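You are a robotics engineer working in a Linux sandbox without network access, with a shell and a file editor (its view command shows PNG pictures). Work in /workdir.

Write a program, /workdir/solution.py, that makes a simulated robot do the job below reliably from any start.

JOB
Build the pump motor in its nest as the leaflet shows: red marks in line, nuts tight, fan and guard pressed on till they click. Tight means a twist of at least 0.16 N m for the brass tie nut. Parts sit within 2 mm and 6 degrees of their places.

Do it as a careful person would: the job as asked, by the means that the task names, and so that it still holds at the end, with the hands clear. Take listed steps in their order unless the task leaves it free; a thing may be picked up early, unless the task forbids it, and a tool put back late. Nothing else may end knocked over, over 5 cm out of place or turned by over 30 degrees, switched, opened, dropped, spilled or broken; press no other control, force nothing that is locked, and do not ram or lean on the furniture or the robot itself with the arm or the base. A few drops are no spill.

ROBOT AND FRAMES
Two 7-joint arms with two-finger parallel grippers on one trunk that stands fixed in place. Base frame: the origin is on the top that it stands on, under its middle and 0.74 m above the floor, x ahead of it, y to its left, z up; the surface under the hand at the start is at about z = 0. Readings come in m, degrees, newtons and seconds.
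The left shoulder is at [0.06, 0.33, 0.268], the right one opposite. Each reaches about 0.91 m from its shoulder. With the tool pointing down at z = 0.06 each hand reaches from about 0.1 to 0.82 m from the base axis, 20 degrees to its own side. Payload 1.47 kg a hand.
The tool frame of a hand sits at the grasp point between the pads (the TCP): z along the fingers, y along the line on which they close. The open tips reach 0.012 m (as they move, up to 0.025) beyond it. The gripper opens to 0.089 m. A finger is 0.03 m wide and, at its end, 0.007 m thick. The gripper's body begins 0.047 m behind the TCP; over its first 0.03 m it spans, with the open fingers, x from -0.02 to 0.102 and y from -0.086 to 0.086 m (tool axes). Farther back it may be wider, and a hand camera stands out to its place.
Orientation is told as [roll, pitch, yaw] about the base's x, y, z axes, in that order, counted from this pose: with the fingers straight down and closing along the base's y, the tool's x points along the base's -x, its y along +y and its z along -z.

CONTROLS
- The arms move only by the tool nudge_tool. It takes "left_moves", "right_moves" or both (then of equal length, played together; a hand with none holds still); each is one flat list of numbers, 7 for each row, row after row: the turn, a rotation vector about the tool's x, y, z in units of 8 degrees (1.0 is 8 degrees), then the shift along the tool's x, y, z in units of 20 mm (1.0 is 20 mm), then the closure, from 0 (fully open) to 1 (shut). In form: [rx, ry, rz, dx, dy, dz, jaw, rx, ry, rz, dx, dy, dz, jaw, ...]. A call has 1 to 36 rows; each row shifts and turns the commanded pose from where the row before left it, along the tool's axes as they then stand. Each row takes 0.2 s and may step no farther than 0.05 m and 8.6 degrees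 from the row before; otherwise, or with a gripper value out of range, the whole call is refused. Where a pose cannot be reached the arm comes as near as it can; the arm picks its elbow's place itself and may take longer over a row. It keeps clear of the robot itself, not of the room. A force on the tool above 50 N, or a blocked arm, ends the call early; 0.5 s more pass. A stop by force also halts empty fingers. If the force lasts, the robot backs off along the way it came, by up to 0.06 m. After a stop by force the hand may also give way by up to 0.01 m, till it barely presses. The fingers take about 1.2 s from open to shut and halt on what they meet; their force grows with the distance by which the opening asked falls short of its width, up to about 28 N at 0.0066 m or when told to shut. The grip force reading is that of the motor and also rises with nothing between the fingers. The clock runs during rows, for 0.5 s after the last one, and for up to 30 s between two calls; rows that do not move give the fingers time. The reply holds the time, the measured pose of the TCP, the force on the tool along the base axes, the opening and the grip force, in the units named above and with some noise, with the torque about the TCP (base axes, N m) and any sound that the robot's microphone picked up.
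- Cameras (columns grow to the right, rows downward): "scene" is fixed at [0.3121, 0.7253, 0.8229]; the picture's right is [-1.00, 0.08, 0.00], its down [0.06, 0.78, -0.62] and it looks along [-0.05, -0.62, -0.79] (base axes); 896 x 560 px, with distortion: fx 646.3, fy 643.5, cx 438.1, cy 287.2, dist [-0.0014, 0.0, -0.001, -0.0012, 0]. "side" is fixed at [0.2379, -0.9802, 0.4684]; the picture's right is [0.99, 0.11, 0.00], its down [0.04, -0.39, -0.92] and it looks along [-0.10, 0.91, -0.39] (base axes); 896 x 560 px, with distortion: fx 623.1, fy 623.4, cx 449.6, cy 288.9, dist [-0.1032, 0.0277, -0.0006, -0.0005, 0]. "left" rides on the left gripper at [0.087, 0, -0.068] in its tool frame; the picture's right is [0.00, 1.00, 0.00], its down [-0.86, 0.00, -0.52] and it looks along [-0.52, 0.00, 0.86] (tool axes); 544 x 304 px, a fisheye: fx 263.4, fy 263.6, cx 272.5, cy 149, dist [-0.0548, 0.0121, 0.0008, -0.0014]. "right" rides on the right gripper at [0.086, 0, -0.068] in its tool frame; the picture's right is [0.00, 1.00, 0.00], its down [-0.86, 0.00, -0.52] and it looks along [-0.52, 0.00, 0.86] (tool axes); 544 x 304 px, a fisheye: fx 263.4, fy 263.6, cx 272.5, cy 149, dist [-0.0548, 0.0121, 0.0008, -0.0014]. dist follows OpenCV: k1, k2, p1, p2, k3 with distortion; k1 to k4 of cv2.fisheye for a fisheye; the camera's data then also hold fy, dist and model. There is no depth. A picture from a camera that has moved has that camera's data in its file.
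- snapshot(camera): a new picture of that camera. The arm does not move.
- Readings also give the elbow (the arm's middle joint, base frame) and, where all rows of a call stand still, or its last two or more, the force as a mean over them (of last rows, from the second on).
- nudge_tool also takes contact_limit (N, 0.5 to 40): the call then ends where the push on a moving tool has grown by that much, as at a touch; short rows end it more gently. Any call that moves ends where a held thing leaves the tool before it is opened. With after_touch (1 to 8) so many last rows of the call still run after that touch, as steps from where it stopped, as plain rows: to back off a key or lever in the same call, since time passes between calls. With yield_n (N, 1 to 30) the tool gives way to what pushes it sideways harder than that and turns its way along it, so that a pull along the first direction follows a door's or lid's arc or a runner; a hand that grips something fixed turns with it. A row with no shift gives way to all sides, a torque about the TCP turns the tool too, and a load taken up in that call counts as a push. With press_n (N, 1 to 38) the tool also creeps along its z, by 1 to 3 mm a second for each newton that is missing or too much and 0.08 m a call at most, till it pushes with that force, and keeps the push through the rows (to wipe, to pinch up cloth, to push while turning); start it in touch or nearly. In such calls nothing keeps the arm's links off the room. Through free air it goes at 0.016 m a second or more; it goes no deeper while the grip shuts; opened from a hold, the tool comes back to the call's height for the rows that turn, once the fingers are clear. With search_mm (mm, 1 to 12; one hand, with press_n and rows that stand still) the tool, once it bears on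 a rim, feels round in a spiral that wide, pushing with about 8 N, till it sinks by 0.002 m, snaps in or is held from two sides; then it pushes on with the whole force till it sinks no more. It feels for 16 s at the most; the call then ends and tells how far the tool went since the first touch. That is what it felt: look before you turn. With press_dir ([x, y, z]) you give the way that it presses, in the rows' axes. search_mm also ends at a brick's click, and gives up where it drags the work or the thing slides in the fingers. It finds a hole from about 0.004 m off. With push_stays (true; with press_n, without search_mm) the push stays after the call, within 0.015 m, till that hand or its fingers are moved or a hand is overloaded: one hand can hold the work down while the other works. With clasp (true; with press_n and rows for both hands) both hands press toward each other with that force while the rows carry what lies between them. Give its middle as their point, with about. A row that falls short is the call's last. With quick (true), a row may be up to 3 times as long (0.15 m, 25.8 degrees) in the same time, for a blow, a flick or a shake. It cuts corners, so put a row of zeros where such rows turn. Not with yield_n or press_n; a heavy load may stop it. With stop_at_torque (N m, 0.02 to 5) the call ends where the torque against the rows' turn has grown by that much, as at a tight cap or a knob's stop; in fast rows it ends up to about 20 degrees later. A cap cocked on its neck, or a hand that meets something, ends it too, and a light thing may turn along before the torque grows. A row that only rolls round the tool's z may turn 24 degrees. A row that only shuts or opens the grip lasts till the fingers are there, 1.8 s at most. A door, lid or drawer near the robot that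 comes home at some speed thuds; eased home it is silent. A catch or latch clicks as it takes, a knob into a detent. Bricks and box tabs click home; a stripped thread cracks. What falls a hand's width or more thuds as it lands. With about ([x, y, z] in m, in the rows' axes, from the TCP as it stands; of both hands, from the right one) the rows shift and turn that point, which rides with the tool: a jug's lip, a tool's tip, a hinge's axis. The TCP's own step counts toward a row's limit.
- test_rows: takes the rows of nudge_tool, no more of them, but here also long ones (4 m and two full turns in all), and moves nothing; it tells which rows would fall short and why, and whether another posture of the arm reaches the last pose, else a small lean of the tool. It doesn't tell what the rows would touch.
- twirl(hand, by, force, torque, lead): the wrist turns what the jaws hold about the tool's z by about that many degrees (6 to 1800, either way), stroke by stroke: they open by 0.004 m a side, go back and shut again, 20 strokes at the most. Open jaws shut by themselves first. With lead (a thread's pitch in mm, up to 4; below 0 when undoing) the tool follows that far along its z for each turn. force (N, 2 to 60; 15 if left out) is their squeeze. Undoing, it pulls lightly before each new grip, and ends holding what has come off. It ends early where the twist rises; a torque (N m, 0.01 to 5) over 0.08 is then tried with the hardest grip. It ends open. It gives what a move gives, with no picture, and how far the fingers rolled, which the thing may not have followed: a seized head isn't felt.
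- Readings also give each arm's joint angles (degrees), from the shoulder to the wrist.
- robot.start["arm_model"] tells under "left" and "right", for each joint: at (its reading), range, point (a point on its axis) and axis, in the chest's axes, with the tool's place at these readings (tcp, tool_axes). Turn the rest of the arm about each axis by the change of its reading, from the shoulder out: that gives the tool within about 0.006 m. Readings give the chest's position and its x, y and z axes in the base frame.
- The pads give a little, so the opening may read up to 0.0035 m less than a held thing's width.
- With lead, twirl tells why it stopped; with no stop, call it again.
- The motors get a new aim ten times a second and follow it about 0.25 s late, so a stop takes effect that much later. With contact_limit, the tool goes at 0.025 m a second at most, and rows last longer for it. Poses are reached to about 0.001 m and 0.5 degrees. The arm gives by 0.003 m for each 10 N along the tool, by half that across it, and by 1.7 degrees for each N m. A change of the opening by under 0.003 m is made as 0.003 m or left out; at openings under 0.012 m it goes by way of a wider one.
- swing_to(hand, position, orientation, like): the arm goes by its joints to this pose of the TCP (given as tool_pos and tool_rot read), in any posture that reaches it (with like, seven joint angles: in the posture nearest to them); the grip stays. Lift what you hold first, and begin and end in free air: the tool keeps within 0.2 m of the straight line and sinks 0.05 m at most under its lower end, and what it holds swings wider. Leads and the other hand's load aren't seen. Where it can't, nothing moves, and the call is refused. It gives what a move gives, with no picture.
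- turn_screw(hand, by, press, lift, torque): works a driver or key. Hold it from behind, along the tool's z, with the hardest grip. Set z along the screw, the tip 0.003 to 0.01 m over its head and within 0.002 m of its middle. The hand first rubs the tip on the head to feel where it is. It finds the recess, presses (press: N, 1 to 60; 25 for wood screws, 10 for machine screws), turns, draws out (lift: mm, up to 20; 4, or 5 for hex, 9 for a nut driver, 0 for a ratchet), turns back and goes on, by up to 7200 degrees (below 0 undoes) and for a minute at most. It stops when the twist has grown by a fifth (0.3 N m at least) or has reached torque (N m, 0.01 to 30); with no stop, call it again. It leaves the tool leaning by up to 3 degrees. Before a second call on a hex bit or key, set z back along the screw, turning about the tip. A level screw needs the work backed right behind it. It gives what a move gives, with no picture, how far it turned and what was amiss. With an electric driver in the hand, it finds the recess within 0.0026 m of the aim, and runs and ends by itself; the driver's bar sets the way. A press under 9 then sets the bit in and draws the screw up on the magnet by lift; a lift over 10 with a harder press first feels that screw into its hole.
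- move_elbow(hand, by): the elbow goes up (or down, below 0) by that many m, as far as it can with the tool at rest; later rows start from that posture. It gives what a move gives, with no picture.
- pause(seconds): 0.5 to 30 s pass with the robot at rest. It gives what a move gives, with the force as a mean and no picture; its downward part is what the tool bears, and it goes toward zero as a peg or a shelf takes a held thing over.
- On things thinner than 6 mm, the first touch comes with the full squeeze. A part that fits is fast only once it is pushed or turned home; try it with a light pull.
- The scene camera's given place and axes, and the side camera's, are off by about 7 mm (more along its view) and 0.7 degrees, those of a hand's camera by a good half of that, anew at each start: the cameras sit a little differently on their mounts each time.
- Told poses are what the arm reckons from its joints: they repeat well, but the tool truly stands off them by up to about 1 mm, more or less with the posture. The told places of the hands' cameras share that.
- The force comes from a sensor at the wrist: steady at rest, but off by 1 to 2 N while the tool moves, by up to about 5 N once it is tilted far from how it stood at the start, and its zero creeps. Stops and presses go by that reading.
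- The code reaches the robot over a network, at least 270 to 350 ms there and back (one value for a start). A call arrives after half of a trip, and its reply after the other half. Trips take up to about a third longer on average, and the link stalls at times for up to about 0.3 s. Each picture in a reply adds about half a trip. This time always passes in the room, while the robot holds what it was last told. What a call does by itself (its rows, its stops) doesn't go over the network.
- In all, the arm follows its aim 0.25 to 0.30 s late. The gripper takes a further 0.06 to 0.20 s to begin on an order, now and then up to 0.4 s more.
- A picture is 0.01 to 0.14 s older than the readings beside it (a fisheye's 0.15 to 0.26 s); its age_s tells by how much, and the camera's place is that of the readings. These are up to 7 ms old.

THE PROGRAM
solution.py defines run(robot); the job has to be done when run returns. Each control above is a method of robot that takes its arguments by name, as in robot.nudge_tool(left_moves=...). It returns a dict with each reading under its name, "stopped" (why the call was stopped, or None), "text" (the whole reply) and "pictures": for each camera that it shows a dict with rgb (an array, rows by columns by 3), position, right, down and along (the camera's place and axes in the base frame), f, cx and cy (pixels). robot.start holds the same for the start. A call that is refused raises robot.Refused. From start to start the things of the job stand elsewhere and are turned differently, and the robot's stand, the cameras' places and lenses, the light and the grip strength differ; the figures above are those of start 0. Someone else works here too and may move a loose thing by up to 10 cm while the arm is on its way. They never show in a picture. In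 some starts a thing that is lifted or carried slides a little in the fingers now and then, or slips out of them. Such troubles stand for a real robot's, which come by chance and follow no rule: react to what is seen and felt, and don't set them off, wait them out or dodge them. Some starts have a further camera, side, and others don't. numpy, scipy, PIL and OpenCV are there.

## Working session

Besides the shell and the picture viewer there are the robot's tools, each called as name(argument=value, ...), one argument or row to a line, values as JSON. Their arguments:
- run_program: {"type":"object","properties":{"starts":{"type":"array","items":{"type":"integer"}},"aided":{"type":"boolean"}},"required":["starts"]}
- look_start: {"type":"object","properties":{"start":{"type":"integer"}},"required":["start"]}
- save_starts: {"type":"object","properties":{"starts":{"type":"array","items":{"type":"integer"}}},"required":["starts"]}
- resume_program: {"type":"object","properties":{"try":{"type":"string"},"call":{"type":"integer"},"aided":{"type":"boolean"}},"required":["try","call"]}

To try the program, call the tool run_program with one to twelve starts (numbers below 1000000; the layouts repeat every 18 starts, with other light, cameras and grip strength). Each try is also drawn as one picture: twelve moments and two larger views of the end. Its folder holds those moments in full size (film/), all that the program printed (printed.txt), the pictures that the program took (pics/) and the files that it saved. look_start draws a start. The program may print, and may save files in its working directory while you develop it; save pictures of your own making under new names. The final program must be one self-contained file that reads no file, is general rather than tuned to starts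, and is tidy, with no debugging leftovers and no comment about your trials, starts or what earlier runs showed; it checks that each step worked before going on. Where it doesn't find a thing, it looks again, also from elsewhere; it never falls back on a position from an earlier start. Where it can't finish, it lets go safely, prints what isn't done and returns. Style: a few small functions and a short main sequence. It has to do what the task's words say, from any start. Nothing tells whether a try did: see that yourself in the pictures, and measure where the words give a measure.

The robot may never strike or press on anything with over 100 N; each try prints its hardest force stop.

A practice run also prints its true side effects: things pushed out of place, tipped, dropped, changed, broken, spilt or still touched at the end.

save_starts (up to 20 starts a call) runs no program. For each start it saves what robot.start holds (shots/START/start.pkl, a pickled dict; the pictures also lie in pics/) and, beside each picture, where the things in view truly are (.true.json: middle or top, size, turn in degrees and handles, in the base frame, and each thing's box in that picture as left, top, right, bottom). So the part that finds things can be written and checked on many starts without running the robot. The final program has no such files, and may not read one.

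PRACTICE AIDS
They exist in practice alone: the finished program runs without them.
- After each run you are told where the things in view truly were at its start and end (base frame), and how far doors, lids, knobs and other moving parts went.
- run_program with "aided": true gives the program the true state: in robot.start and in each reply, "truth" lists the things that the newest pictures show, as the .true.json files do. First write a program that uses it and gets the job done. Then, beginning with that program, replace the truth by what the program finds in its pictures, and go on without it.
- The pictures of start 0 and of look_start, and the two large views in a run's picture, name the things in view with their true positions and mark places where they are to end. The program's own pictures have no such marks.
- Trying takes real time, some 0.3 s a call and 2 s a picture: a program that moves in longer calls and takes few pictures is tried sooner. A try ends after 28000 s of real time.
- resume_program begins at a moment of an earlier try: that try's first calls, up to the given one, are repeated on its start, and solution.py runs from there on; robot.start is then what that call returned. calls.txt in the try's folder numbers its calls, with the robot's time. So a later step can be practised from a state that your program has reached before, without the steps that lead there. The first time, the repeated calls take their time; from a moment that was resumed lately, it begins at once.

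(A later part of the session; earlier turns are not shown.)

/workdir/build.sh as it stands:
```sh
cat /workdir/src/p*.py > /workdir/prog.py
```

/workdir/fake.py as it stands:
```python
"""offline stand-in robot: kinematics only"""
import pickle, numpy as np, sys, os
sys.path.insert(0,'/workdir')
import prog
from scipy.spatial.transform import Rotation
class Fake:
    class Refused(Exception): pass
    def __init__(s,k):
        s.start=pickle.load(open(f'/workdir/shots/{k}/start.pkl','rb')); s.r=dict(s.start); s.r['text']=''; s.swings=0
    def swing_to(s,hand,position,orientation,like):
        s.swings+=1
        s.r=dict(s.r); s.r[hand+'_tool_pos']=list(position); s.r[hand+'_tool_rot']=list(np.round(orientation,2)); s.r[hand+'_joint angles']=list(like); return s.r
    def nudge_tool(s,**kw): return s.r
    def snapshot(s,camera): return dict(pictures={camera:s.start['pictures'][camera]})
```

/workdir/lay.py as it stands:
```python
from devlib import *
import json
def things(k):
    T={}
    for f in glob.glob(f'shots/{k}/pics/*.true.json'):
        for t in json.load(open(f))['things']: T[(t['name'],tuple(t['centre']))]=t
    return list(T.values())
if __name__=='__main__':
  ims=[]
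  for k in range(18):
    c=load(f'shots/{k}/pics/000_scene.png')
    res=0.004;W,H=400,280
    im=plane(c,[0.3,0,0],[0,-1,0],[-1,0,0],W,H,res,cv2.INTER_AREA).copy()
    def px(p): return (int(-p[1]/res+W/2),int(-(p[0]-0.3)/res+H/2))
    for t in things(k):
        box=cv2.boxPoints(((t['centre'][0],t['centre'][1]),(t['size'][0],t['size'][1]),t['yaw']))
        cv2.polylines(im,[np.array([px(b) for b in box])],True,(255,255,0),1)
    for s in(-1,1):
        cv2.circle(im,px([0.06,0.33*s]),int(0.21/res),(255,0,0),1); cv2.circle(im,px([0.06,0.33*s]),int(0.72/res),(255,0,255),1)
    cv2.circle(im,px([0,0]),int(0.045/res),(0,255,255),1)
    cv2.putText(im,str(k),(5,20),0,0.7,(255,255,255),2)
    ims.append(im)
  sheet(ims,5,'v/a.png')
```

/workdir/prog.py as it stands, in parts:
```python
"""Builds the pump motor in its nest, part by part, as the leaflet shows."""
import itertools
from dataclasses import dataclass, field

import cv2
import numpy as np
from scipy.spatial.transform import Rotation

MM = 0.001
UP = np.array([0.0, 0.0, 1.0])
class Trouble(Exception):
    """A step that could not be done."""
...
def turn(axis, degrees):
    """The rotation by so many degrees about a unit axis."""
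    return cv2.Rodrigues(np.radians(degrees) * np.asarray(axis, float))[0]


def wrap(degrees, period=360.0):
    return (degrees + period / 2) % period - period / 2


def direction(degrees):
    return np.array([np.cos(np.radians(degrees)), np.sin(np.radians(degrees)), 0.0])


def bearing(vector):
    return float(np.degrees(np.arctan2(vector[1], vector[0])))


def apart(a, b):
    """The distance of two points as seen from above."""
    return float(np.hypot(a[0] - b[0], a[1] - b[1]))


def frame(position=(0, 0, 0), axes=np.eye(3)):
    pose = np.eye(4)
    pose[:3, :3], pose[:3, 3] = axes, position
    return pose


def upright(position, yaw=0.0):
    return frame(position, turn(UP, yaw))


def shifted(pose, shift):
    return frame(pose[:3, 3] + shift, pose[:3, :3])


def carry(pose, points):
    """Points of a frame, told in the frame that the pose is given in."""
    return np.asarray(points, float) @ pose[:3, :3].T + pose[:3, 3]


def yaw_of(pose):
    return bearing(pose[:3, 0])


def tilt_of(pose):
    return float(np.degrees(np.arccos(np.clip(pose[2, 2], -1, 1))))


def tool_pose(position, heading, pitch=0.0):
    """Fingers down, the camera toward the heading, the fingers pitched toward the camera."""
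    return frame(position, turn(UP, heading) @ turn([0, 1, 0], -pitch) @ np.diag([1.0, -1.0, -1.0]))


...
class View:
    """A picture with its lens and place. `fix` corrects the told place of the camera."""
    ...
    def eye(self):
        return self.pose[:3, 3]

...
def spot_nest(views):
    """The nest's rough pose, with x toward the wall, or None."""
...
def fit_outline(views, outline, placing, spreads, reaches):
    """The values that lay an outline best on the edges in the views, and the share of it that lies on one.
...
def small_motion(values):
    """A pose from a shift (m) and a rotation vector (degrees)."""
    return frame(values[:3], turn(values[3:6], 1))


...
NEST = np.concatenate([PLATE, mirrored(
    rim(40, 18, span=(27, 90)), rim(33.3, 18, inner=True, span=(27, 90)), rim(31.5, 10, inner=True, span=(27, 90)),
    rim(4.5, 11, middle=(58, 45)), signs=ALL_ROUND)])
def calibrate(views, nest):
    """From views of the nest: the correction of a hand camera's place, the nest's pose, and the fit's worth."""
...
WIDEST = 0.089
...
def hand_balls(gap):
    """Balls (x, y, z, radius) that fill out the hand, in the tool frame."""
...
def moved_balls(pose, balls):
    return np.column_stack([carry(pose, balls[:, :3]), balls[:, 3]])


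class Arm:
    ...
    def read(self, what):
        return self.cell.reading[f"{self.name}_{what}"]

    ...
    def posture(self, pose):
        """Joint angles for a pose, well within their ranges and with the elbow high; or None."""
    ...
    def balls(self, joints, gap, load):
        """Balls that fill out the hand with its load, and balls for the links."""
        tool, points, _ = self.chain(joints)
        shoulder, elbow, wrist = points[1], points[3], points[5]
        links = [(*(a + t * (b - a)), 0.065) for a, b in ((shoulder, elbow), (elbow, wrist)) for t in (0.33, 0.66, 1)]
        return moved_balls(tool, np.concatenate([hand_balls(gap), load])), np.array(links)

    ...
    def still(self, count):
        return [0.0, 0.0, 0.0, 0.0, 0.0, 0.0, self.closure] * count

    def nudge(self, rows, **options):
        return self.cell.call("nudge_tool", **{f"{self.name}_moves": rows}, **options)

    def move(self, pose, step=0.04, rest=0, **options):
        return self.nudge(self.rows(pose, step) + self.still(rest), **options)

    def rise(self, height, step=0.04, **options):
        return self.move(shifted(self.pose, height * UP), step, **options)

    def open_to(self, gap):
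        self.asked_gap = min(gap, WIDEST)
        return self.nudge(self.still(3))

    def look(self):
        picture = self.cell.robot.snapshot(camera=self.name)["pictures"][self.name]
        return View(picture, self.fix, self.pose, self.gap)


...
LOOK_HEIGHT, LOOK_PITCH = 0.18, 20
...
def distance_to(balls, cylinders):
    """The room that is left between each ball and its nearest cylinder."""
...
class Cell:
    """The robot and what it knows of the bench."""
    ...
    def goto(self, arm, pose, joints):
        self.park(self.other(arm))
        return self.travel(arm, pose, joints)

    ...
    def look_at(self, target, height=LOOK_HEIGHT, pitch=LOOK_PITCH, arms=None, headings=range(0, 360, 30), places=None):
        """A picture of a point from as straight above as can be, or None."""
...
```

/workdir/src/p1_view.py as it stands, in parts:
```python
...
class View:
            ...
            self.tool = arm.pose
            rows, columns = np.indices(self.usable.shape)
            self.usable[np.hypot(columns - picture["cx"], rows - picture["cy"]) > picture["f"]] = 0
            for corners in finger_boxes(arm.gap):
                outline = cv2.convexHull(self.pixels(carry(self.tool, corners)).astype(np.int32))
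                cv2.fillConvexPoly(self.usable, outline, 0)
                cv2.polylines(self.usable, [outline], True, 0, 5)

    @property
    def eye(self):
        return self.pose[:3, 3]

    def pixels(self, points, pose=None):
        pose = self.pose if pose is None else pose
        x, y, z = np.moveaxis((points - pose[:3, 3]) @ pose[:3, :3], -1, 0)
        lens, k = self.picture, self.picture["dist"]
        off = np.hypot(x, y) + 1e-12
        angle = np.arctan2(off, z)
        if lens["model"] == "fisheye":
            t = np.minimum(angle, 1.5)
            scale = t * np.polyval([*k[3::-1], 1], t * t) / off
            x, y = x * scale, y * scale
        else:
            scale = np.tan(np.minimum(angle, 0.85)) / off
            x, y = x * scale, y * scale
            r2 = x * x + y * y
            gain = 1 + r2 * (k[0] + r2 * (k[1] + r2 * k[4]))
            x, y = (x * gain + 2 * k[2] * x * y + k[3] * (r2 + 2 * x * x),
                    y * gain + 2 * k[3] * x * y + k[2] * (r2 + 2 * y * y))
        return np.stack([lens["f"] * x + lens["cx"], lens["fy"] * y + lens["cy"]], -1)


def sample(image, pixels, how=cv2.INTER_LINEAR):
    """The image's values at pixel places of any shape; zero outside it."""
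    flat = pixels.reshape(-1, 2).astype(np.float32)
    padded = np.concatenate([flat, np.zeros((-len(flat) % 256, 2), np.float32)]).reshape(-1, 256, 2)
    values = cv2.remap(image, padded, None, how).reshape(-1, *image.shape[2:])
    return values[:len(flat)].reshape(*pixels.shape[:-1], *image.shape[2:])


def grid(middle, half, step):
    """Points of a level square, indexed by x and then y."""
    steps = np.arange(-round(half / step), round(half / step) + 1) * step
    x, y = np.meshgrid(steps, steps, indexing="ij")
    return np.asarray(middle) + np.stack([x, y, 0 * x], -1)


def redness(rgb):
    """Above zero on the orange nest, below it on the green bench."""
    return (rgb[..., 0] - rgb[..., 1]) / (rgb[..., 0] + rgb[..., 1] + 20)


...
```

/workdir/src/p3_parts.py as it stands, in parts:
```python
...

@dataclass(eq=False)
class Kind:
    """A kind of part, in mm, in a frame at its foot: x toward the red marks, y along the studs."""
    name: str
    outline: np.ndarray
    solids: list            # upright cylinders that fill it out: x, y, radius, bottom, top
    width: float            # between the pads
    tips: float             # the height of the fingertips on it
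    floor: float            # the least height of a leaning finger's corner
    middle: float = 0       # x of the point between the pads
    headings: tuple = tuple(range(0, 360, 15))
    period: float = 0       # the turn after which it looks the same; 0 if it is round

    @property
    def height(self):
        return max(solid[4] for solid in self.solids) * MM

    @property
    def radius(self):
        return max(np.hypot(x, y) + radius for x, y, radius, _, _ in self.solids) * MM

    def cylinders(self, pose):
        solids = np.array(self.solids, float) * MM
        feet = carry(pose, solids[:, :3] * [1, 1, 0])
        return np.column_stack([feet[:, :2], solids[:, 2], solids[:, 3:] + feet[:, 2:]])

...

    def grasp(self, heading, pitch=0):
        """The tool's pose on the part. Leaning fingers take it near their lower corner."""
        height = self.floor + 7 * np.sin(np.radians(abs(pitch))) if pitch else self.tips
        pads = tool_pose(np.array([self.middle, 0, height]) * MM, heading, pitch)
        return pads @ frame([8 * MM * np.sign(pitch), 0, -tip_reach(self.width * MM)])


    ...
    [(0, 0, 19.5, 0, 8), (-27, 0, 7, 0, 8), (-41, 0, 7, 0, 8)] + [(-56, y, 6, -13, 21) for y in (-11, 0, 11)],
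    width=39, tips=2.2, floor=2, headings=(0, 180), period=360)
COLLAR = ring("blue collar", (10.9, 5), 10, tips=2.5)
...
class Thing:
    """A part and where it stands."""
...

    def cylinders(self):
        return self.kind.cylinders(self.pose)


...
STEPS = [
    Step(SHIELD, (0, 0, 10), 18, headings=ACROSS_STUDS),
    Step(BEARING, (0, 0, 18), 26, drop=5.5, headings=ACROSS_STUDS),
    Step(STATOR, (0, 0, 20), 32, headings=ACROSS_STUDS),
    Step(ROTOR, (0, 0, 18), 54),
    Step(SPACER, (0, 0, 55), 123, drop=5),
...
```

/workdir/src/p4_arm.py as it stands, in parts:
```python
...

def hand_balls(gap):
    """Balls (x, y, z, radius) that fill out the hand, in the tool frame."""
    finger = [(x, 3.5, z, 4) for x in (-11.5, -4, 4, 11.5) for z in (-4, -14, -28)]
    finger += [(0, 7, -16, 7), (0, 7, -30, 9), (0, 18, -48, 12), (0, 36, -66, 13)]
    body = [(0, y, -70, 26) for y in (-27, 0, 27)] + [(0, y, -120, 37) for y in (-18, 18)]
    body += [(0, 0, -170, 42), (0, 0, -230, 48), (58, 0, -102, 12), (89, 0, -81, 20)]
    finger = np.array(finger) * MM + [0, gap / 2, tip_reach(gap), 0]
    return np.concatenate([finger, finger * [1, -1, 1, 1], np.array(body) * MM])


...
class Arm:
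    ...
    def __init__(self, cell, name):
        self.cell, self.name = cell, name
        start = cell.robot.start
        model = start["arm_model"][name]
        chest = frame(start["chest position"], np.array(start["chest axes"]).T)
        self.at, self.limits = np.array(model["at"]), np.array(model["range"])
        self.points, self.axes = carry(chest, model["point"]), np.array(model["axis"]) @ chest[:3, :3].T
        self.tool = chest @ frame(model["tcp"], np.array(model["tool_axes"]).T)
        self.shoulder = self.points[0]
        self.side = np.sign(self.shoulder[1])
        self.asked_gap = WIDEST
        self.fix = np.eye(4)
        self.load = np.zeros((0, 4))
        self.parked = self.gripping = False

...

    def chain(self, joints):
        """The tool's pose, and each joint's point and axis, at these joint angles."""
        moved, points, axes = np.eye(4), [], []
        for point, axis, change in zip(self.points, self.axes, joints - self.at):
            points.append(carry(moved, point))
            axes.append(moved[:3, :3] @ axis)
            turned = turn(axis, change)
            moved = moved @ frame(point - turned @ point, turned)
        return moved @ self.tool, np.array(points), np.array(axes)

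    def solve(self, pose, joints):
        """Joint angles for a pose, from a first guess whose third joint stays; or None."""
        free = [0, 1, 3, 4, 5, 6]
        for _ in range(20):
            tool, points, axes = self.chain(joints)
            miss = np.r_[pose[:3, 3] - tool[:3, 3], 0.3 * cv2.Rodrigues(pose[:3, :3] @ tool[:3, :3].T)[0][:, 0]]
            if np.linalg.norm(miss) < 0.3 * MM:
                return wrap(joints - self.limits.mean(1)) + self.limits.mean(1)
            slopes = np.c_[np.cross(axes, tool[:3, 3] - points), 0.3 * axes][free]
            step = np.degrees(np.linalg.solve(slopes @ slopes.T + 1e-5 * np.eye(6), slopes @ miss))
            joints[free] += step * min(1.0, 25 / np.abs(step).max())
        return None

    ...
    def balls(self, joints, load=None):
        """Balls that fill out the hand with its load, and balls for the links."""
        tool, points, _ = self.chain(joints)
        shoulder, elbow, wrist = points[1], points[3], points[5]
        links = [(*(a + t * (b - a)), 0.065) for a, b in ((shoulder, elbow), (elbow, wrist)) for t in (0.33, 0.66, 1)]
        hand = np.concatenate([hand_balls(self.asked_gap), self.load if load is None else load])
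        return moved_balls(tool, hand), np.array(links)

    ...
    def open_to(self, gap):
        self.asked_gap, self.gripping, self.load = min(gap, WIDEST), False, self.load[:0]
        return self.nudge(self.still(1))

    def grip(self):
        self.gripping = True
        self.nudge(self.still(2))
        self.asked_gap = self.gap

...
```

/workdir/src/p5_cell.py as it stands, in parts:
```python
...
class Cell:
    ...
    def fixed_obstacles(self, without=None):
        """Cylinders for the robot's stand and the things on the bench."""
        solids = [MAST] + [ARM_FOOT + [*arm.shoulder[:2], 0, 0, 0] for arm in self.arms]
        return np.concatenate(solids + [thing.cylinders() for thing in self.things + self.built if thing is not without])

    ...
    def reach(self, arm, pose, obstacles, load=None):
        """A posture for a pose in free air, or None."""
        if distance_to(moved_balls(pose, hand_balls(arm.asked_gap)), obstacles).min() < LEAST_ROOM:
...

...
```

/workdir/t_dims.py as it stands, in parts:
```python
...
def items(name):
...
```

```bash
cd /workdir; cat > src/p6_see.py <<'E'

# ---------------------------------------------------------------- measuring parts

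def fit_pose(views, outline, pose, spreads, reaches=(3, 2, 1.5, 1, 1)):
    """The pose near a given one that fits the views best, and the fit's worth. Spreads are in mm and degrees."""
    values, worth = fit_outline(views, outline, lambda values, view: (view.pose, pose @ small_motion(values)),
                                np.multiply(spreads, [MM] * 3 + [1] * 3), reaches)
    return pose @ small_motion(values), worth


def in_sight(view, outline, pose, cylinders):
    """The part of an outline that no cylinder hides."""
    points = carry(pose, outline[:, :3])
    rays = points + np.linspace(0.01, 0.8, 40)[:, None, None] * (view.eye - points)
    room = distance_to(np.c_[rays.reshape(-1, 3), np.zeros(rays.size // 3)], cylinders)
    return outline[room.reshape(len(rays), -1).min(0) > 0.5 * MM]


def moved_outline(pose, outline):
    return np.column_stack([carry(pose, outline[:, :3]), outline[:, 3:] @ pose[:2, :2].T])


def sight_motor(cell, view, load):
    """The pose of the motor as far as it is built, seen past a held part, and the fit's worth."""
    if not cell.built:
        outline = moved_outline(upright([0, 0, 0], 90), in_sight(view, NEST, cell.nest, load.cylinders()))
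    else:
        outline = []
        for index, thing in enumerate(cell.built):
            hiding = np.concatenate([each.cylinders() for each in cell.built[index + 1:] + [load]])
            outline.append(moved_outline(STEPS[index].seat, in_sight(view, thing.kind.outline, thing.pose, hiding)))
        outline = np.concatenate(outline)
    return fit_pose([view], outline, cell.motor, (1.5, 1.5, 0.3, 0.01, 0.01, 1.5))
E
cat > src/p7_skills.py <<'E'

# ---------------------------------------------------------------- picking and placing

def backed(pose, distance):
    return pose @ frame([0, 0, -distance])


def fittings(cell, step, arm, grasp):
    """Ways to bring a grasped part home: its turn, and the tool's pose and posture over the motor; best first."""
    obstacles, load = cell.fixed_obstacles(), step.kind.balls(np.linalg.inv(grasp))
    top = max([thing.cylinders()[:, 4].max() for thing in cell.built], default=0.03)
    lift = top + 0.022 - step.seat[2, 3] - min(solid[3] for solid in step.kind.solids) * MM
    spins = [spin for spin in range(0, 360, step.kind.period or 15) if round(yaw_of(grasp) + spin) % 360 in step.headings]
    outward = bearing(cell.motor[:3, 3] - arm.shoulder) - yaw_of(cell.motor) - yaw_of(grasp)
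    for spin in sorted(spins, key=lambda spin: abs(wrap(spin - outward))):
        home = cell.motor @ step.seat @ upright([0, 0, 0], spin) @ grasp
        hover = shifted(home, lift * UP)
        joints = cell.reach(arm, hover, obstacles, load)
        if joints is not None and arm.posture(home) is not None:
            yield spin, hover, joints


def approach_gap(kind):
    return min(kind.width * MM + 0.016, WIDEST)


def approach_height(kind):
    return kind.height - kind.tips * MM + 0.035


def takings(cell, thing, arm, pitch):
    """Grasps that an arm can reach: the grasp, and the tool's pose and posture over it; best first."""
    kind, obstacles = thing.kind, cell.fixed_obstacles(without=thing)
    outward = bearing(thing.position - arm.shoulder) - yaw_of(thing.pose)
    for heading in sorted(kind.headings, key=lambda heading: abs(wrap(heading - outward))):
        grasp = kind.grasp(heading, pitch)
        pose = thing.pose @ grasp
        if distance_to(moved_balls(pose, hand_balls(approach_gap(kind))), obstacles).min() < 2 * MM:
            continue
        above = backed(pose, approach_height(kind))
        joints = cell.reach(arm, above, obstacles)
        if joints is not None and arm.posture(pose) is not None:
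            yield grasp, above, joints
E
sh build.sh
cat > dev.py <<'E'
import os, json, time, pickle, numpy as np
from PIL import Image
np.set_printoptions(precision=4,suppress=True,linewidth=200)
def number(): return int(os.getcwd().split('start')[-1].split('_')[0])
class Spy:
    """logs calls and saves each snapshot with camera data, readings and truth"""
    def __init__(s,robot,n=0):
        s.robot=robot; s.start=robot.start; s.Refused=robot.Refused; s.last=robot.start; s.n=n; s.tag=''
        s.note(robot.start); os.makedirs('my',exist_ok=True); s.log=open('log.txt','w')
        pickle.dump(robot.start,open('my/start.pkl','wb'))
    def note(s,r):
        s.seen=r.get('truth') or getattr(s,'seen',[])
    def say(s,*a,**k): print(*a,file=s.log,flush=True)
    def __getattr__(s,name):
        if name.startswith('__'): raise AttributeError(name)
        def call(**kw):
            try: r=getattr(s.robot,name)(**kw)
            except s.Refused as e:
                s.say(f'- {name} REFUSED',str(e)[:200],{k:np.round(v,3).tolist() for k,v in kw.items() if k in('position','like')}); raise
            s.n+=1; s.note(r)
            if name=='snapshot':
                pic=r['pictures'][kw['camera']]
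                d=dict(picture=pic,camera=kw['camera'],read={k:v for k,v in s.last.items() if k not in('pictures','text','arm_model','truth')},truth=r.get('truth'),tag=s.tag)
                pickle.dump(d,open(f'my/{s.n:04d}_{s.tag}.pkl','wb')); s.say(f'{s.n} snap {kw["camera"]} {s.tag}')
            elif name=='test_rows': s.say(f'{s.n} test',r['text'][:200])
            else:
                s.last=r; h=kw.get('hand') or ('left' if 'left_moves' in kw else 'right')
                opt=' '.join(f'{k[:7]}={np.round(v,4).tolist() if not isinstance(v,(str,bool)) else v}' for k,v in kw.items() if k not in('hand','left_moves','right_moves','position','orientation','like'))
                known=('clock','left_','right_','chest','left joints','right joints','truth')
                extra=[l for l in r['text'].split('\n') if not l.startswith(known)]
                f=lambda v:' '.join(map(str,v))
                s.say(f"{s.n} {r['clock']} {name[:5]} {h[0]} {opt} p[{f(np.round(np.array(r[h+'_tool_pos'])*1000,1))}] r[{f(r[h+'_tool_rot'])}] F[{f(r.get(h+'_mean force',r[h+'_wrist_force']))}] g{r[h+'_finger_gap']*1000:.1f}",
                      'q[%s]'%f(np.round(r[h+'_joint angles']).astype(int)) if name=='swing_to' else '',' | '.join(extra)[:420])
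            return r
        return call
def save(cell,name):
    spy=cell.robot; cell.robot=None; rd=cell.reading; cell.reading=None
    pickle.dump((spy.n,cell),open(f'my/ck_{name}.pkl','wb')); cell.robot=spy; cell.reading=rd; spy.say(f'== {name} at call {spy.n}')
def resume(robot):
    """resume.json: {start number: checkpoint file}"""
    if robot.start['clock']==0: return None
    n,cell=pickle.load(open(json.load(open('/workdir/resume.json'))[str(number())],'rb'))
    cell.robot=Spy(robot,n); cell.reading=robot.start
    return cell
E
cat > solution.py <<'E'
import sys; sys.path.insert(0,'/workdir')
from prog import *
from dev import *
from lay import things
NAMES={'end shield':SHIELD,'black-sealed bearing':BEARING,'small stator':STATOR,'small rotor':ROTOR,'brass spacer':SPACER,'flanged crankcase':CRANKCASE,'weighted eccentric':ECCENTRIC,'red-sealed bearing':RED_BEARING,'piston rod':ROD,'blue collar':COLLAR,'brass tie nut':NUT,'white fan':FAN,'four-legged guard':GUARD}
def true_pose(t):
    k=NAMES[t['name']]; P=upright([*t['centre'][:2],t['foot_top_z'][0]],t['yaw'])
    if k is ROD: return upright([*t['centre'][:2],0],t['yaw'])@frame([0.0195,0,0.0033],turn([0,1,0],9.6))
    P=P@upright([{CRANKCASE:.009,ECCENTRIC:-.004}.get(k,0),0,0])
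    return P if k.period else upright(P[:3,3])
def show(P): return f'{(P[:3,3]*1e3).round(2)} {np.degrees(cv2.Rodrigues(P[:3,:3])[0][:,0]).round(2)}'
inv=np.linalg.inv
def setup(robot):
    n=number(); cwd=os.getcwd(); os.chdir('/workdir'); T=things(n%18); os.chdir(cwd)
    spy=Spy(robot); cell=Cell(spy)
    L=[t for t in T if 'motor leaflet' in t['name']][0]
    cell.leaflet=upright([*L['centre'][:2],0],L['yaw']+90)
    N=spot_nest([View(p) for p in robot.start['pictures'].values()])[1]
    cell.nest=N=upright(N[:3,3],yaw_of(N)+round((L['yaw']+90-yaw_of(N))/90)*90)
    cell.things=[Thing(NAMES[t['name']],true_pose(t)) for t in T if t['name'] in NAMES and apart(t['centre'],N[:3,3])<0.75]
    for arm in cell.arms:
        b=bearing(N[:3,3]-arm.shoulder); V=[]
        for i,(rel,h,pitch,aside) in enumerate([(-135,0.18,20,0),(-45,0.18,20,0),(0,0.26,12,0),(0,0.2,25,0.09),(45,0.18,20,0),(135,0.18,20,0)]):
            spy.tag=f'cal{arm.name}{i}'
            v=cell.look_at(N[:3,3],h,pitch,[arm],[b+rel+d for d in(0,-15,15)],[(aside,b+rel,z) for z in (0,0.03,0.06,0.1)])
            if v is None: spy.say('NOLOOK',spy.tag)
            else: V.append(v)
        arm.fix,cell.nest,w=calibrate(V,N); N=cell.nest; spy.say('cal',show(arm.fix),show(N),w)
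    cell.motor=N@upright([0,0,0],-90)
    return cell
def truth_line(cell):
    out=[]
    for t in cell.robot.seen:
        if t['name'] in NAMES and apart(t['centre'],cell.motor[:3,3])<0.06:
            c=carry(inv(cell.motor),t['centre'])*1e3
            out.append(f"{t['name'].split()[-1]} {c[0]:.1f},{c[1]:.1f} z{t['foot_top_z'][0]*1e3:.0f} y{wrap(t['yaw']-yaw_of(cell.motor)):.0f} t{t['tilt']}")
    cell.robot.say('TRUE','; '.join(out))
def do(cell,index):
    step=STEPS[index]; kind=step.kind; spy=cell.robot; say=spy.say; tag=f's{index}'
    thing=[t for t in cell.things if t.kind is kind][0]
    for arm in sorted(cell.arms,key=lambda a:abs(apart(thing.position,a.shoulder)-0.4)):
        plan=next(((g,a,j) for g,a,j in takings(cell,thing,arm,0) if next(fittings(cell,step,arm,g),None)),None)
        if plan: break
    else: raise Trouble('no plan')
    h=yaw_of(plan[1]); spy.tag=tag+'top'
    top=cell.look_at(thing.position,LOOK_HEIGHT+max(0,kind.height-0.04),arms=[arm],headings=[h,h+30,h-30,h+90,h-90])
    ts=[t for t in spy.seen if NAMES.get(t['name']) is kind]
    if ts: 
        P=min(map(true_pose,ts),key=lambda P:apart(P[:3,3],thing.position))
        if apart(P[:3,3],thing.position)>0.003: say('MOVED')
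        thing.pose=P
    sp=(3,3,0.4,0.05,0.05,3 if kind.period else 0.01)
    P0=thing.pose; thing.pose,w=fit_pose([top],kind.outline,P0,sp); say('top',show(inv(P0)@thing.pose),round(w,2))
    grasp,above,joints=next((g,a,j) for g,a,j in takings(cell,thing,arm,0) if next(fittings(cell,step,arm,g),None))
    assert cell.goto(arm,above,joints)
    arm.open_to(approach_gap(kind)); spy.tag=tag+'pre'; pre=arm.look()
    P,w=fit_pose([pre],kind.outline,thing.pose,sp); say('pre alone',show(inv(thing.pose@grasp)@P@grasp),round(w,2))
    P,w=fit_pose([top,pre],kind.outline,thing.pose,(3,3,1,0.05,0.05,sp[5])); say('both',show(inv(thing.pose@grasp)@P@grasp),round(w,2))
    thing.pose=P
    arm.move(backed(P@grasp,0.012),0.015)
    arm.move(P@grasp,0.003,contact_limit=5)
    arm.grip()
    held=inv(arm.pose)@P; say('held',show(grasp@held),'gap',arm.gap)
    held[1,3]=inv(grasp)[1,3]
    cell.things.remove(thing); arm.load=kind.balls(held)
    arm.rise(0.06,0.015); spy.tag=tag+'held'; v=arm.look()
    hs=(2,2,0.5,0.2,0.2,2 if kind.period else 0.01)
    Q,w=fit_pose([v],kind.outline,arm.pose@held,hs); say('inhand',show(inv(arm.pose)@Q@inv(held)),round(w,2))
    spin,hover,joints=next(fittings(cell,step,arm,grasp))
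    assert cell.goto(arm,hover,joints)
    res=[]
    for name,back in (('off',0.045),('hov',0)):
        arm.move(hover@frame([-back,0,0]),0.02); spy.tag=tag+name; v=arm.look()
        Q,w=fit_pose([v],kind.outline,arm.pose@held,hs); say('inhand',show(inv(arm.pose)@Q@inv(held)),round(w,2))
        M,w=sight_motor(cell,v,Thing(kind,arm.pose@held)); res.append(M); say('motor',show(inv(cell.motor)@M),'in tool',(arm.pose[:3,:3].T@(M-cell.motor)[:3,3]*1e3).round(2),round(w,2))
    truth_line(cell)
    M=upright(res[0][:3,3]*[1,1,0],yaw_of(res[0]))
    seat=M@step.seat@upright([0,0,0],spin); home=seat@inv(held); home=tool_pose(home[:3,3],yaw_of(home))
    home=shifted(home,(seat[:3,3]-(home@held)[:3,3]))
    def at(z): return shifted(home,(z*MM-seat[2,3])*UP)
    def foot(): return say('   foot',show(inv(M@step.seat)@arm.pose@held@upright([0,0,0],-spin)),'M',arm.read('moment'))
    arm.move(at(step.entry+6),0.012); arm.move(at(step.entry+4),0.012,rest=2); foot()
    goal=step.place[2]+step.drop
    if step.entry-goal>14:
        r=arm.move(at(step.entry-6),0.001,rest=2,contact_limit=4); foot()
    r=arm.move(at(goal-4),0.0012,rest=2,contact_limit=4); foot()
    arm.nudge(arm.still(3)); foot()
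    z=(arm.pose@held)[2,3]/MM
    if kind in(FAN,GUARD):
        arm.nudge(arm.still(12),press_n=26); foot()
    elif z>goal+2 and kind is not NUT:
        arm.nudge(arm.still(3),press_n=8,search_mm=3); foot()
    spy.tag=tag+'in'; arm.look(); truth_line(cell)
    if kind is NUT:
        for i in range(2):
            r=cell.call('twirl',hand=arm.name,by=1800,force=15,torque=0.22,lead=1.0); foot(); arm.look(); truth_line(cell)
            if 'twist' in r['text']: break
    arm.open_to(kind.width*MM+0.006)
    arm.move(shifted(hover,0.01*UP)@frame([0,0,0]) if False else shifted(arm.pose,(hover[2,3]+0.01-arm.pose[2,3])*UP),0.015)
    cell.built.append(Thing(kind,cell.motor@step.seat))
    spy.tag=tag+'after'; arm.look(); truth_line(cell)
def run(robot):
    cell=resume(robot) or setup(robot)
    for index in range(len(cell.built),6):
        save(cell,index); do(cell,index)
    save(cell,index+1)
    print('done',cell.robot.last['clock'])
E
cat > /tmp/t3.py <<'E'
import sys,os,time; sys.path.insert(0,'/workdir')
from fake import *
import solution, prog
from prog import *
for k in map(int,sys.argv[1:]):
    os.makedirs(f'/tmp/f_start{k}',exist_ok=True); os.chdir(f'/tmp/f_start{k}'); f=Fake(k)
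    solution.calibrate=lambda V,N:(np.eye(4),N,1)
    t=time.time(); cell=solution.setup(f); print('setup',time.time()-t,f.swings)
    for step in STEPS:
        t=time.time(); thing=[t for t in cell.things if t.kind is step.kind][0]
        ok=[arm.name for arm in cell.arms if next(((g,a,j) for g,a,j in takings(cell,thing,arm,0) if next(fittings(cell,step,arm,g),None)),None)]
        print(step.kind.name,ok,round(time.time()-t,2),end='; ')
        cell.things.remove(thing); cell.built.append(Thing(step.kind,cell.motor@step.seat))
    print()
E
python /tmp/t3.py 0 9 17 6
```

```text
setup 1.4967563152313232 28
end shield ['left', 'right'] 0.01; black-sealed bearing ['right'] 0.08; stator ['left'] 0.01; rotor ['left', 'right'] 0.01; brass spacer [] 0.01; crankcase ['left', 'right'] 0.01; brass tie nut [] 0.01; brass tie nut ['left'] 0.04; black-sealed bearing [] 0.04; eccentric [] 0.04; red-sealed bearing ['left'] 0.07; piston rod [] 0.01; blue collar ['left', 'right'] 0.01; fan ['left', 'right'] 0.01; guard ['right'] 0.04; 
setup 1.3548519611358643 22
end shield ['left', 'right'] 0.01; black-sealed bearing [] 0.09; stator ['left'] 0.01; rotor ['left'] 0.01; brass spacer ['left', 'right'] 0.01; crankcase ['left', 'right'] 0.01; brass tie nut ['left', 'right'] 0.01; brass tie nut ['left', 'right'] 0.01; black-sealed bearing [] 0.01; eccentric ['left'] 0.05; red-sealed bearing ['left', 'right'] 0.01; piston rod ['right'] 0.01; blue collar ['right'] 0.01; fan ['right'] 0.09; guard ['left', 'right'] 0.01; 
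setup 1.3598966598510742 19
end shield ['left', 'right'] 0.01; black-sealed bearing ['right'] 0.05; stator ['right'] 0.04; rotor ['left', 'right'] 0.01; brass spacer ['left', 'right'] 0.01; crankcase ['left'] 0.01; brass tie nut ['left', 'right'] 0.01; brass tie nut ['left'] 0.06; black-sealed bearing ['left', 'right'] 0.01; eccentric [] 0.05; red-sealed bearing ['right'] 0.01; piston rod [] 0.0; blue collar ['left', 'right'] 0.01; fan ['left', 'right'] 0.01; guard ['left'] 0.01; 
setup 1.4801075458526611 19
end shield ['left', 'right'] 0.01; black-sealed bearing ['right'] 0.08; stator ['left', 'right'] 0.01; rotor ['left', 'right'] 0.01; brass spacer ['right'] 0.05; crankcase [] 0.01; brass tie nut ['right'] 0.01; brass tie nut ['right'] 0.02; black-sealed bearing ['left', 'right'] 0.01; eccentric [] 0.09; red-sealed bearing ['left'] 0.05; piston rod ['right'] 0.01; blue collar ['left'] 0.09; fan ['left', 'right'] 0.01; guard ['left'] 0.01; 
```

```bash
cd /workdir; python - <<'E'
s=open('src/p4_arm.py').read()
s=s.replace("        self.load = np.zeros((0, 4))\n","        self.held = None\n")
s=s.replace("hand = np.concatenate([hand_balls(self.asked_gap), self.load if load is None else load])","load = load or self.held\n        hand = np.concatenate([hand_balls(self.asked_gap), load.balls]) if load else hand_balls(self.asked_gap)")
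s=s.replace("self.asked_gap, self.gripping, self.load = min(gap, WIDEST), False, self.load[:0]","self.asked_gap, self.gripping, self.held = min(gap, WIDEST), False, None")
s=s.replace("def hand_balls(gap)","@functools.cache\ndef hand_balls(gap)")
s=s.replace('''    def chain(self''','''    @property
    def load(self):
        """The held part where it is now."""
        return Thing(self.held.kind, self.pose @ self.held.pose)

    def chain(self''')
open('src/p4_arm.py','w').write(s)
s=open('src/p0_head.py').read()
s=s.replace("import itertools\nfrom dataclasses import dataclass, field","import functools\nimport itertools\nfrom dataclasses import dataclass, field").replace("import numpy as np\n","import numpy as np\nfrom numpy.linalg import inv, norm\n")
open('src/p0_head.py','w').write(s)
s=open('src/p3_parts.py').read()
a=s.index('    def cylinders(self, pose)'); b=s.index('    def grasp(')
s=s[:a]+s[b:]
s=s.replace('''    period: float = 0       # the turn after which it looks the same; 0 if it is round
''','''    period: int = 0         # the turn after which it looks the same; 0 if it is round
    rest: np.ndarray = field(default_factory=frame)     # how it lies on the bench
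''')
s=s.replace("headings=(0, 180), period=360)","headings=(0, 180), period=360, rest=frame(3.3 * MM * UP, turn([0, 1, 0], 9.6)))")
s=s.replace('''@dataclass(eq=False)
class Thing:''','''@dataclass(eq=False, frozen=True)
class Thing:''')
s=s.replace('''    def cylinders(self):
        return self.kind.cylinders(self.pose)
''','''    @functools.cached_property
    def cylinders(self):
        solids = np.array(self.kind.solids, float) * MM
        feet = carry(self.pose, solids[:, :3] * [1, 1, 0])
        return np.column_stack([feet[:, :2], solids[:, 2], solids[:, 3:] + feet[:, 2:]])

    @functools.cached_property
    def balls(self):
        """Small balls along the rims of its cylinders."""
        points = [np.array([x, y, z]) + radius * direction(degrees) for x, y, radius, *ends in self.kind.solids
                  for z in ends for degrees in range(0, 360, 45 if radius > 8 else 180)]
        return np.column_stack([carry(self.pose, np.array(points) * MM), np.full(len(points), 3 * MM)])
''')
open('src/p3_parts.py','w').write(s)
s=open('src/p5_cell.py').read().replace("thing.cylinders()","thing.cylinders")
open('src/p5_cell.py','w').write(s)
s=open('src/p6_see.py').read().replace(".cylinders()",".cylinders")
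s+='''

def bench_share(view, points, hiding):
    """The share of bare bench among those points that a view shows."""
    points = in_sight(view, points, frame(), hiding)
    pixels = view.pixels(points)
    seen = sample(view.usable, pixels) > 0.99
    return float(np.mean(sample(view.green, pixels)[seen] > 0.45)) if seen.any() else 0.0
'''
open('src/p6_see.py','w').write(s)
s=open('src/p1_view.py').read()
s=s.replace('''    def pixels(self''','''    @functools.cached_property
    def green(self):
        """About 1 on the bench's green, about 0 on grey things."""
        red = redness(cv2.GaussianBlur(self.rgb, (0, 0), 0.8))
        return red / np.median(red[red <= max(-0.06, red.min())])

    def pixels(self''')
open('src/p1_view.py','w').write(s)
E
sed -i 's/np\.linalg\.inv(/inv(/g; s/np\.linalg\.norm(/norm(/g' src/*.py
cat > src/p7_skills.py <<'E'

# ---------------------------------------------------------------- picking and placing

LEANS = (0, -10, -20, -30, 10, 20)


def backed(pose, distance):
    return pose @ frame([0, 0, -distance])


def approach_gap(kind):
    return min(kind.width * MM + 0.016, WIDEST)


def fittings(cell, step, arm, grasp):
    """Ways to bring a grasped part home: its turn, and the tool's pose and posture over the motor; best first."""
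    obstacles, load = cell.fixed_obstacles(), Thing(step.kind, inv(grasp))
    top = max([thing.cylinders[:, 4].max() for thing in cell.built], default=0.03)
    lift = top + 0.022 - step.seat[2, 3] - min(solid[3] for solid in step.kind.solids) * MM
    spins = [spin for spin in range(0, 360, step.kind.period or 15) if round(yaw_of(grasp) + spin) % 360 in step.headings]
    outward = bearing(cell.motor[:3, 3] - arm.shoulder) - yaw_of(cell.motor) - yaw_of(grasp)
    for spin in sorted(spins, key=lambda spin: abs(wrap(spin - outward)))[:8]:
        home = cell.motor @ step.seat @ upright([0, 0, 0], spin) @ grasp
        hover = shifted(home, lift * UP)
        joints = cell.reach(arm, hover, obstacles, load)
        if joints is not None and arm.posture(home) is not None:
            yield spin, hover, joints


def takings(cell, thing, arm, lean, view=None):
    """Grasps that an arm can reach: the grasp, and the tool's pose and posture over it; best first."""
    kind, obstacles = thing.kind, cell.fixed_obstacles(without=thing)
    outward = bearing(thing.position - arm.shoulder) - yaw_of(thing.pose)
    fingers = hand_balls(approach_gap(kind))

    def cost(heading):
        low = moved_balls(thing.pose @ kind.grasp(heading, lean), fingers)
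        low = low[low[:, 2] < 0.035, :3] * [1, 1, 0]
        crowded = 1 - bench_share(view, low, thing.cylinders) if view and len(low) else 0
        return abs(wrap(heading - outward)) + 600 * crowded

    for heading in sorted(kind.headings, key=cost):
        grasp = kind.grasp(heading, lean)
        pose = thing.pose @ grasp
        if distance_to(moved_balls(pose, fingers), obstacles).min() < 2 * MM or arm.posture(pose) is None:
            continue
        above = backed(pose, kind.height - kind.tips * MM + 0.035)
        joints = cell.reach(arm, above, obstacles)
        if joints is not None:
            yield grasp, above, joints


def plan_taking(cell, step, thing, view=None, direct=False):
    """The arm and grasp for a part, and whether it can go home in that grasp; or None."""
    arms = sorted(cell.arms, key=lambda arm: abs(apart(thing.position, arm.shoulder) - 0.4) + 0.15 * arm.parked)
    for arm in arms:
        for grasp, above, joints in takings(cell, thing, arm, 0, view):
            if next(fittings(cell, step, arm, grasp), None):
                return arm, grasp, above, joints, True
            if not thing.kind.period:
                break
    for lean, arm in itertools.product(() if direct else LEANS, arms):
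        for taking in takings(cell, thing, arm, lean, view):
            return arm, *taking, False
    return None


def free_spots(cell, kind):
    """Places on the bench with room for a part and the fingers, those between the arms first."""
    spots = carry(cell.nest, grid([0, 0, 0], 0.33, 0.03).reshape(-1, 3))
    x, y, _ = np.abs(carry(inv(cell.nest), spots)).T
    room = np.minimum(distance_to(np.c_[spots + 0.012 * UP, 0 * x], cell.fixed_obstacles()), np.hypot(
        np.maximum(x - 0.068, 0), np.maximum(y - 0.055, 0)))
    spots = spots[(room > kind.radius + 0.035) & (x < 0.2)]
    return sorted(spots, key=lambda spot: max(abs(apart(spot, arm.shoulder) - 0.4) for arm in cell.arms))


def set_aside(cell, step, arm):
    """Stands the held part on a bare spot from where it can go home."""
    kind, obstacles = arm.held.kind, cell.fixed_obstacles()
    for spot in free_spots(cell, kind):
        outward = bearing(spot - arm.shoulder) - yaw_of(inv(arm.held.pose))
        for spin in (0, 60, -60):
            thing = Thing(kind, upright(spot, outward + spin) @ kind.rest)
            down = thing.pose @ inv(arm.held.pose)
            above = shifted(down, 0.06 * UP)
            joints = cell.reach(arm, above, obstacles)
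            if joints is not None and arm.posture(down) is not None and plan_taking(cell, step, thing, direct=True):
                break
        else:
            continue
        if not cell.goto(arm, above, joints):
            continue
        around = grid(spot, kind.radius + 0.03, 4 * MM).reshape(-1, 3)
        if bench_share(arm.look(), around[norm(around - spot, axis=1) < kind.radius + 0.03], arm.load.cylinders) < 0.97:
            continue
        arm.move(shifted(down, 6 * MM * UP), 0.012)
        arm.move(shifted(down, -3 * MM * UP), 0.8 * MM, contact_limit=3)
        arm.open_to(approach_gap(kind))
        arm.move(shifted(down, (kind.height - kind.tips * MM + 0.04) * UP), 0.015)
        cell.things.append(thing if kind.period else Thing(kind, upright(spot)))
        return
    raise Trouble(f"no bare spot for the {kind.name}")
E
sh build.sh
python - <<'E'
s=open('solution.py').read()
a=s.index('def do(cell'); b=s.index("    spin,hover,joints=next(")
s=s[:a]+'''def take(cell,index):
    step=STEPS[index]; kind=step.kind; spy=cell.robot; say=spy.say; tag=f's{index}'
    thing=[t for t in cell.things if t.kind is kind][-1]
    arm,grasp,above,joints,direct=plan_taking(cell,step,thing)
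    h=yaw_of(above); spy.tag=tag+'top'
    top=cell.look_at(thing.position,LOOK_HEIGHT+max(0,kind.height-0.04),arms=[arm],headings=[h,h+30,h-30,h+90,h-90])
    ts=[t for t in spy.seen if NAMES.get(t['name']) is kind]; P0=thing.pose
    if ts: 
        P0=min(map(true_pose,ts),key=lambda P:apart(P[:3,3],thing.position))
        if apart(P0[:3,3],thing.position)>0.003: say('MOVED')
    sp=(3,3,0.4,0.05,0.05,3 if kind.period else 0.01)
    P,w=fit_pose([top],kind.outline,P0,sp); say('top',show(inv(P0)@P),round(w,2))
    cell.things.remove(thing); thing=Thing(kind,P); cell.things.append(thing)
    arm.parked=False
    arm,grasp,above,joints,direct=plan_taking(cell,step,thing,top)
    assert cell.goto(arm,above,joints)
    arm.open_to(approach_gap(kind)); spy.tag=tag+'pre'; pre=arm.look()
    P,w=fit_pose([pre],kind.outline,thing.pose,sp); say('pre alone',show(inv(thing.pose@grasp)@P@grasp),round(w,2))
    P,w=fit_pose([top,pre],kind.outline,thing.pose,(3,3,1,0.05,0.05,sp[5])); say('both',show(inv(thing.pose@grasp)@P@grasp),round(w,2))
    arm.move(backed(P@grasp,0.012),0.015)
    arm.move(P@grasp,0.003,contact_limit=5)
    arm.grip()
    held=inv(arm.pose)@P; say('held',show(grasp@held),'gap',arm.gap)
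    held[1,3]=inv(grasp)[1,3]
    cell.things.remove(thing); arm.held=Thing(kind,held)
    arm.move(backed(arm.pose,0.06),0.015); spy.tag=tag+'held'; v=arm.look()
    hs=(2,2,0.5,0.2,0.2,2 if kind.period else 0.01)
    Q,w=fit_pose([v],kind.outline,arm.pose@held,hs); say('inhand',show(inv(arm.pose)@Q@inv(held)),round(w,2))
    return arm,grasp,direct
def do(cell,index):
    step=STEPS[index]; kind=step.kind; spy=cell.robot; say=spy.say; tag=f's{index}'
    arm,grasp,direct=take(cell,index)
    if not direct:
        spy.tag=tag+'aside'; set_aside(cell,step,arm); arm,grasp,direct=take(cell,index)
    held=arm.held.pose; hs=(2,2,0.5,0.2,0.2,2 if kind.period else 0.01)
'''+s[b:]
s=s.replace("shifted(hover,0.01*UP)@frame([0,0,0]) if False else ","")
open('solution.py','w').write(s)
E
cat > /tmp/t3.py <<'E'
import sys,os,time; sys.path.insert(0,'/workdir')
from fake import *
import solution, prog
from prog import *
for k in map(int,sys.argv[1:]):
    os.makedirs(f'/tmp/f_start{k}',exist_ok=True); os.chdir(f'/tmp/f_start{k}'); f=Fake(k)
    solution.calibrate=lambda V,N:(np.eye(4),N,1)
    t=time.time(); cell=solution.setup(f); print(k,'setup',round(time.time()-t,1),f.swings,open('log.txt').read().count('NOLOOK'),end=': ')
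    t0=time.time()
    for step in STEPS:
        ts=[t for t in cell.things if t.kind is step.kind]
        if not ts: print('?',end=' '); cell.built.append(Thing(step.kind,cell.motor@step.seat)); continue
        thing=ts[0]
        p=plan_taking(cell,step,thing)
        print(step.kind.name.split()[-1][:4],(p[0].name[0]+('' if p[4] else f'*{180-tilt_of(p[1]):.0f}')) if p else 'NONE',end='; ')
        cell.things.remove(thing); cell.built.append(Thing(step.kind,cell.motor@step.seat))
    print(round(time.time()-t0,1))
E
python /tmp/t3.py $(seq 0 17)
```

```text
0 setup 1.6 28 0: shie r; bear r; stat l; roto r; spac r*20; cran r; nut l*20; nut l; bear l*10; ecce r*10; bear l; rod r*30; coll r; fan r; guar r; 1.2
1 setup 2.2 23 1: shie r; bear r; stat r; roto l*10; spac r; cran l; nut r; nut r; bear r; ecce r*10; bear r*10; rod r; coll r; fan l; guar l; 0.4
2 setup 2.9 25 1: shie l*10; bear r*10; stat l; roto l; spac l; cran NONE; nut l; nut r; bear l; ecce r; bear r; rod l; coll r; fan l; guar l; 0.1
3 setup 1.7 19 1: shie l*0; bear r; stat l; roto r; spac l; cran r; nut NONE; nut r*10; bear l; ecce r*10; bear l*20; rod l; coll r; fan l; guar l; 1.4
4 setup 1.9 22 0: shie l; bear l*10; stat r; roto l; spac NONE; cran l; nut r; nut r; bear r; ecce r; bear r; rod r; coll l*10; fan l; guar r; 1.0
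5 setup 1.6 17 2: shie l*0; bear l; stat l; roto l; spac l; cran l*20; nut l; nut r; bear l; ecce l; bear r; rod r; coll l; fan l; guar l; 0.4
6 setup 1.6 19 0: shie r; bear r; stat r; roto r; spac r; cran l*10; nut r; nut r; bear r; ecce r*20; bear l; rod r; coll l; fan r; guar l; 0.5
7 setup 1.6 21 1: shie l; bear r; stat r; roto r; spac r*10; cran r; nut r; nut l; bear r; ecce l; bear r; rod r; coll l*10; fan l; guar r; 0.5
8 setup 1.6 21 1: shie r; bear r; stat r; roto r; spac r; cran r*10; nut l*10; nut r; bear r; ecce r; bear r; rod r*10; coll r*10; fan r; guar l; 0.3
9 setup 1.5 22 0: shie r; bear r*20; stat l; roto l; spac r; cran r; nut r; nut r; bear r*10; ecce l; bear r; rod r; coll r; fan r; guar r; 0.5
10 setup 1.8 26 1: shie r; bear l; stat r; roto r; spac NONE; cran r; nut r; nut r; bear r; ecce r*10; bear l; rod r; coll r; fan r*10; guar r; 0.6
11 setup 1.9 22 2: shie l*20; bear l*0; stat l*10; roto l; spac l*30; cran r; nut r*30; nut r; bear r; ecce r; bear r; rod l; coll r; fan l; guar r*10; 1.2
12 setup 2.2 25 1: shie l; bear r; stat r*10; roto r; spac r; cran r*20; nut r*10; nut l; bear l; ecce r; bear r; rod r; coll r; fan r; guar r; 0.4
13 setup 1.9 21 1: shie l; bear r; stat l; roto r; spac r*20; cran r; nut l; nut r*10; bear r; ecce r*20; bear r*30; rod r; coll l; fan l; guar l; 1.6
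14 setup 1.9 22 2: shie l*30; bear r; stat r*10; roto r; spac l*0; cran l*0; nut r; nut r; bear NONE; ecce r; bear r; rod l; coll r; fan r; guar l; 0.5
15 setup 1.5 15 4: shie l; bear l*10; stat l; roto r; spac r*0; cran r*0; nut r*30; nut r*0; bear r*0; ecce l*10; bear r; rod r*20; coll l*10; fan r*20; guar r*10; 2.0
16 setup 2.1 21 1: shie r; bear r; stat r; roto r*10; spac l*30; cran r; nut r*10; nut r; bear l*10; ecce r; bear r; rod r; coll r; fan l*10; guar l; 1.0
17 setup 1.7 19 0: shie r; bear r; stat r; roto r; spac r; cran l; nut r; nut l; bear r; ecce r*10; bear r; rod r*10; coll r; fan l; guar l; 0.4
```

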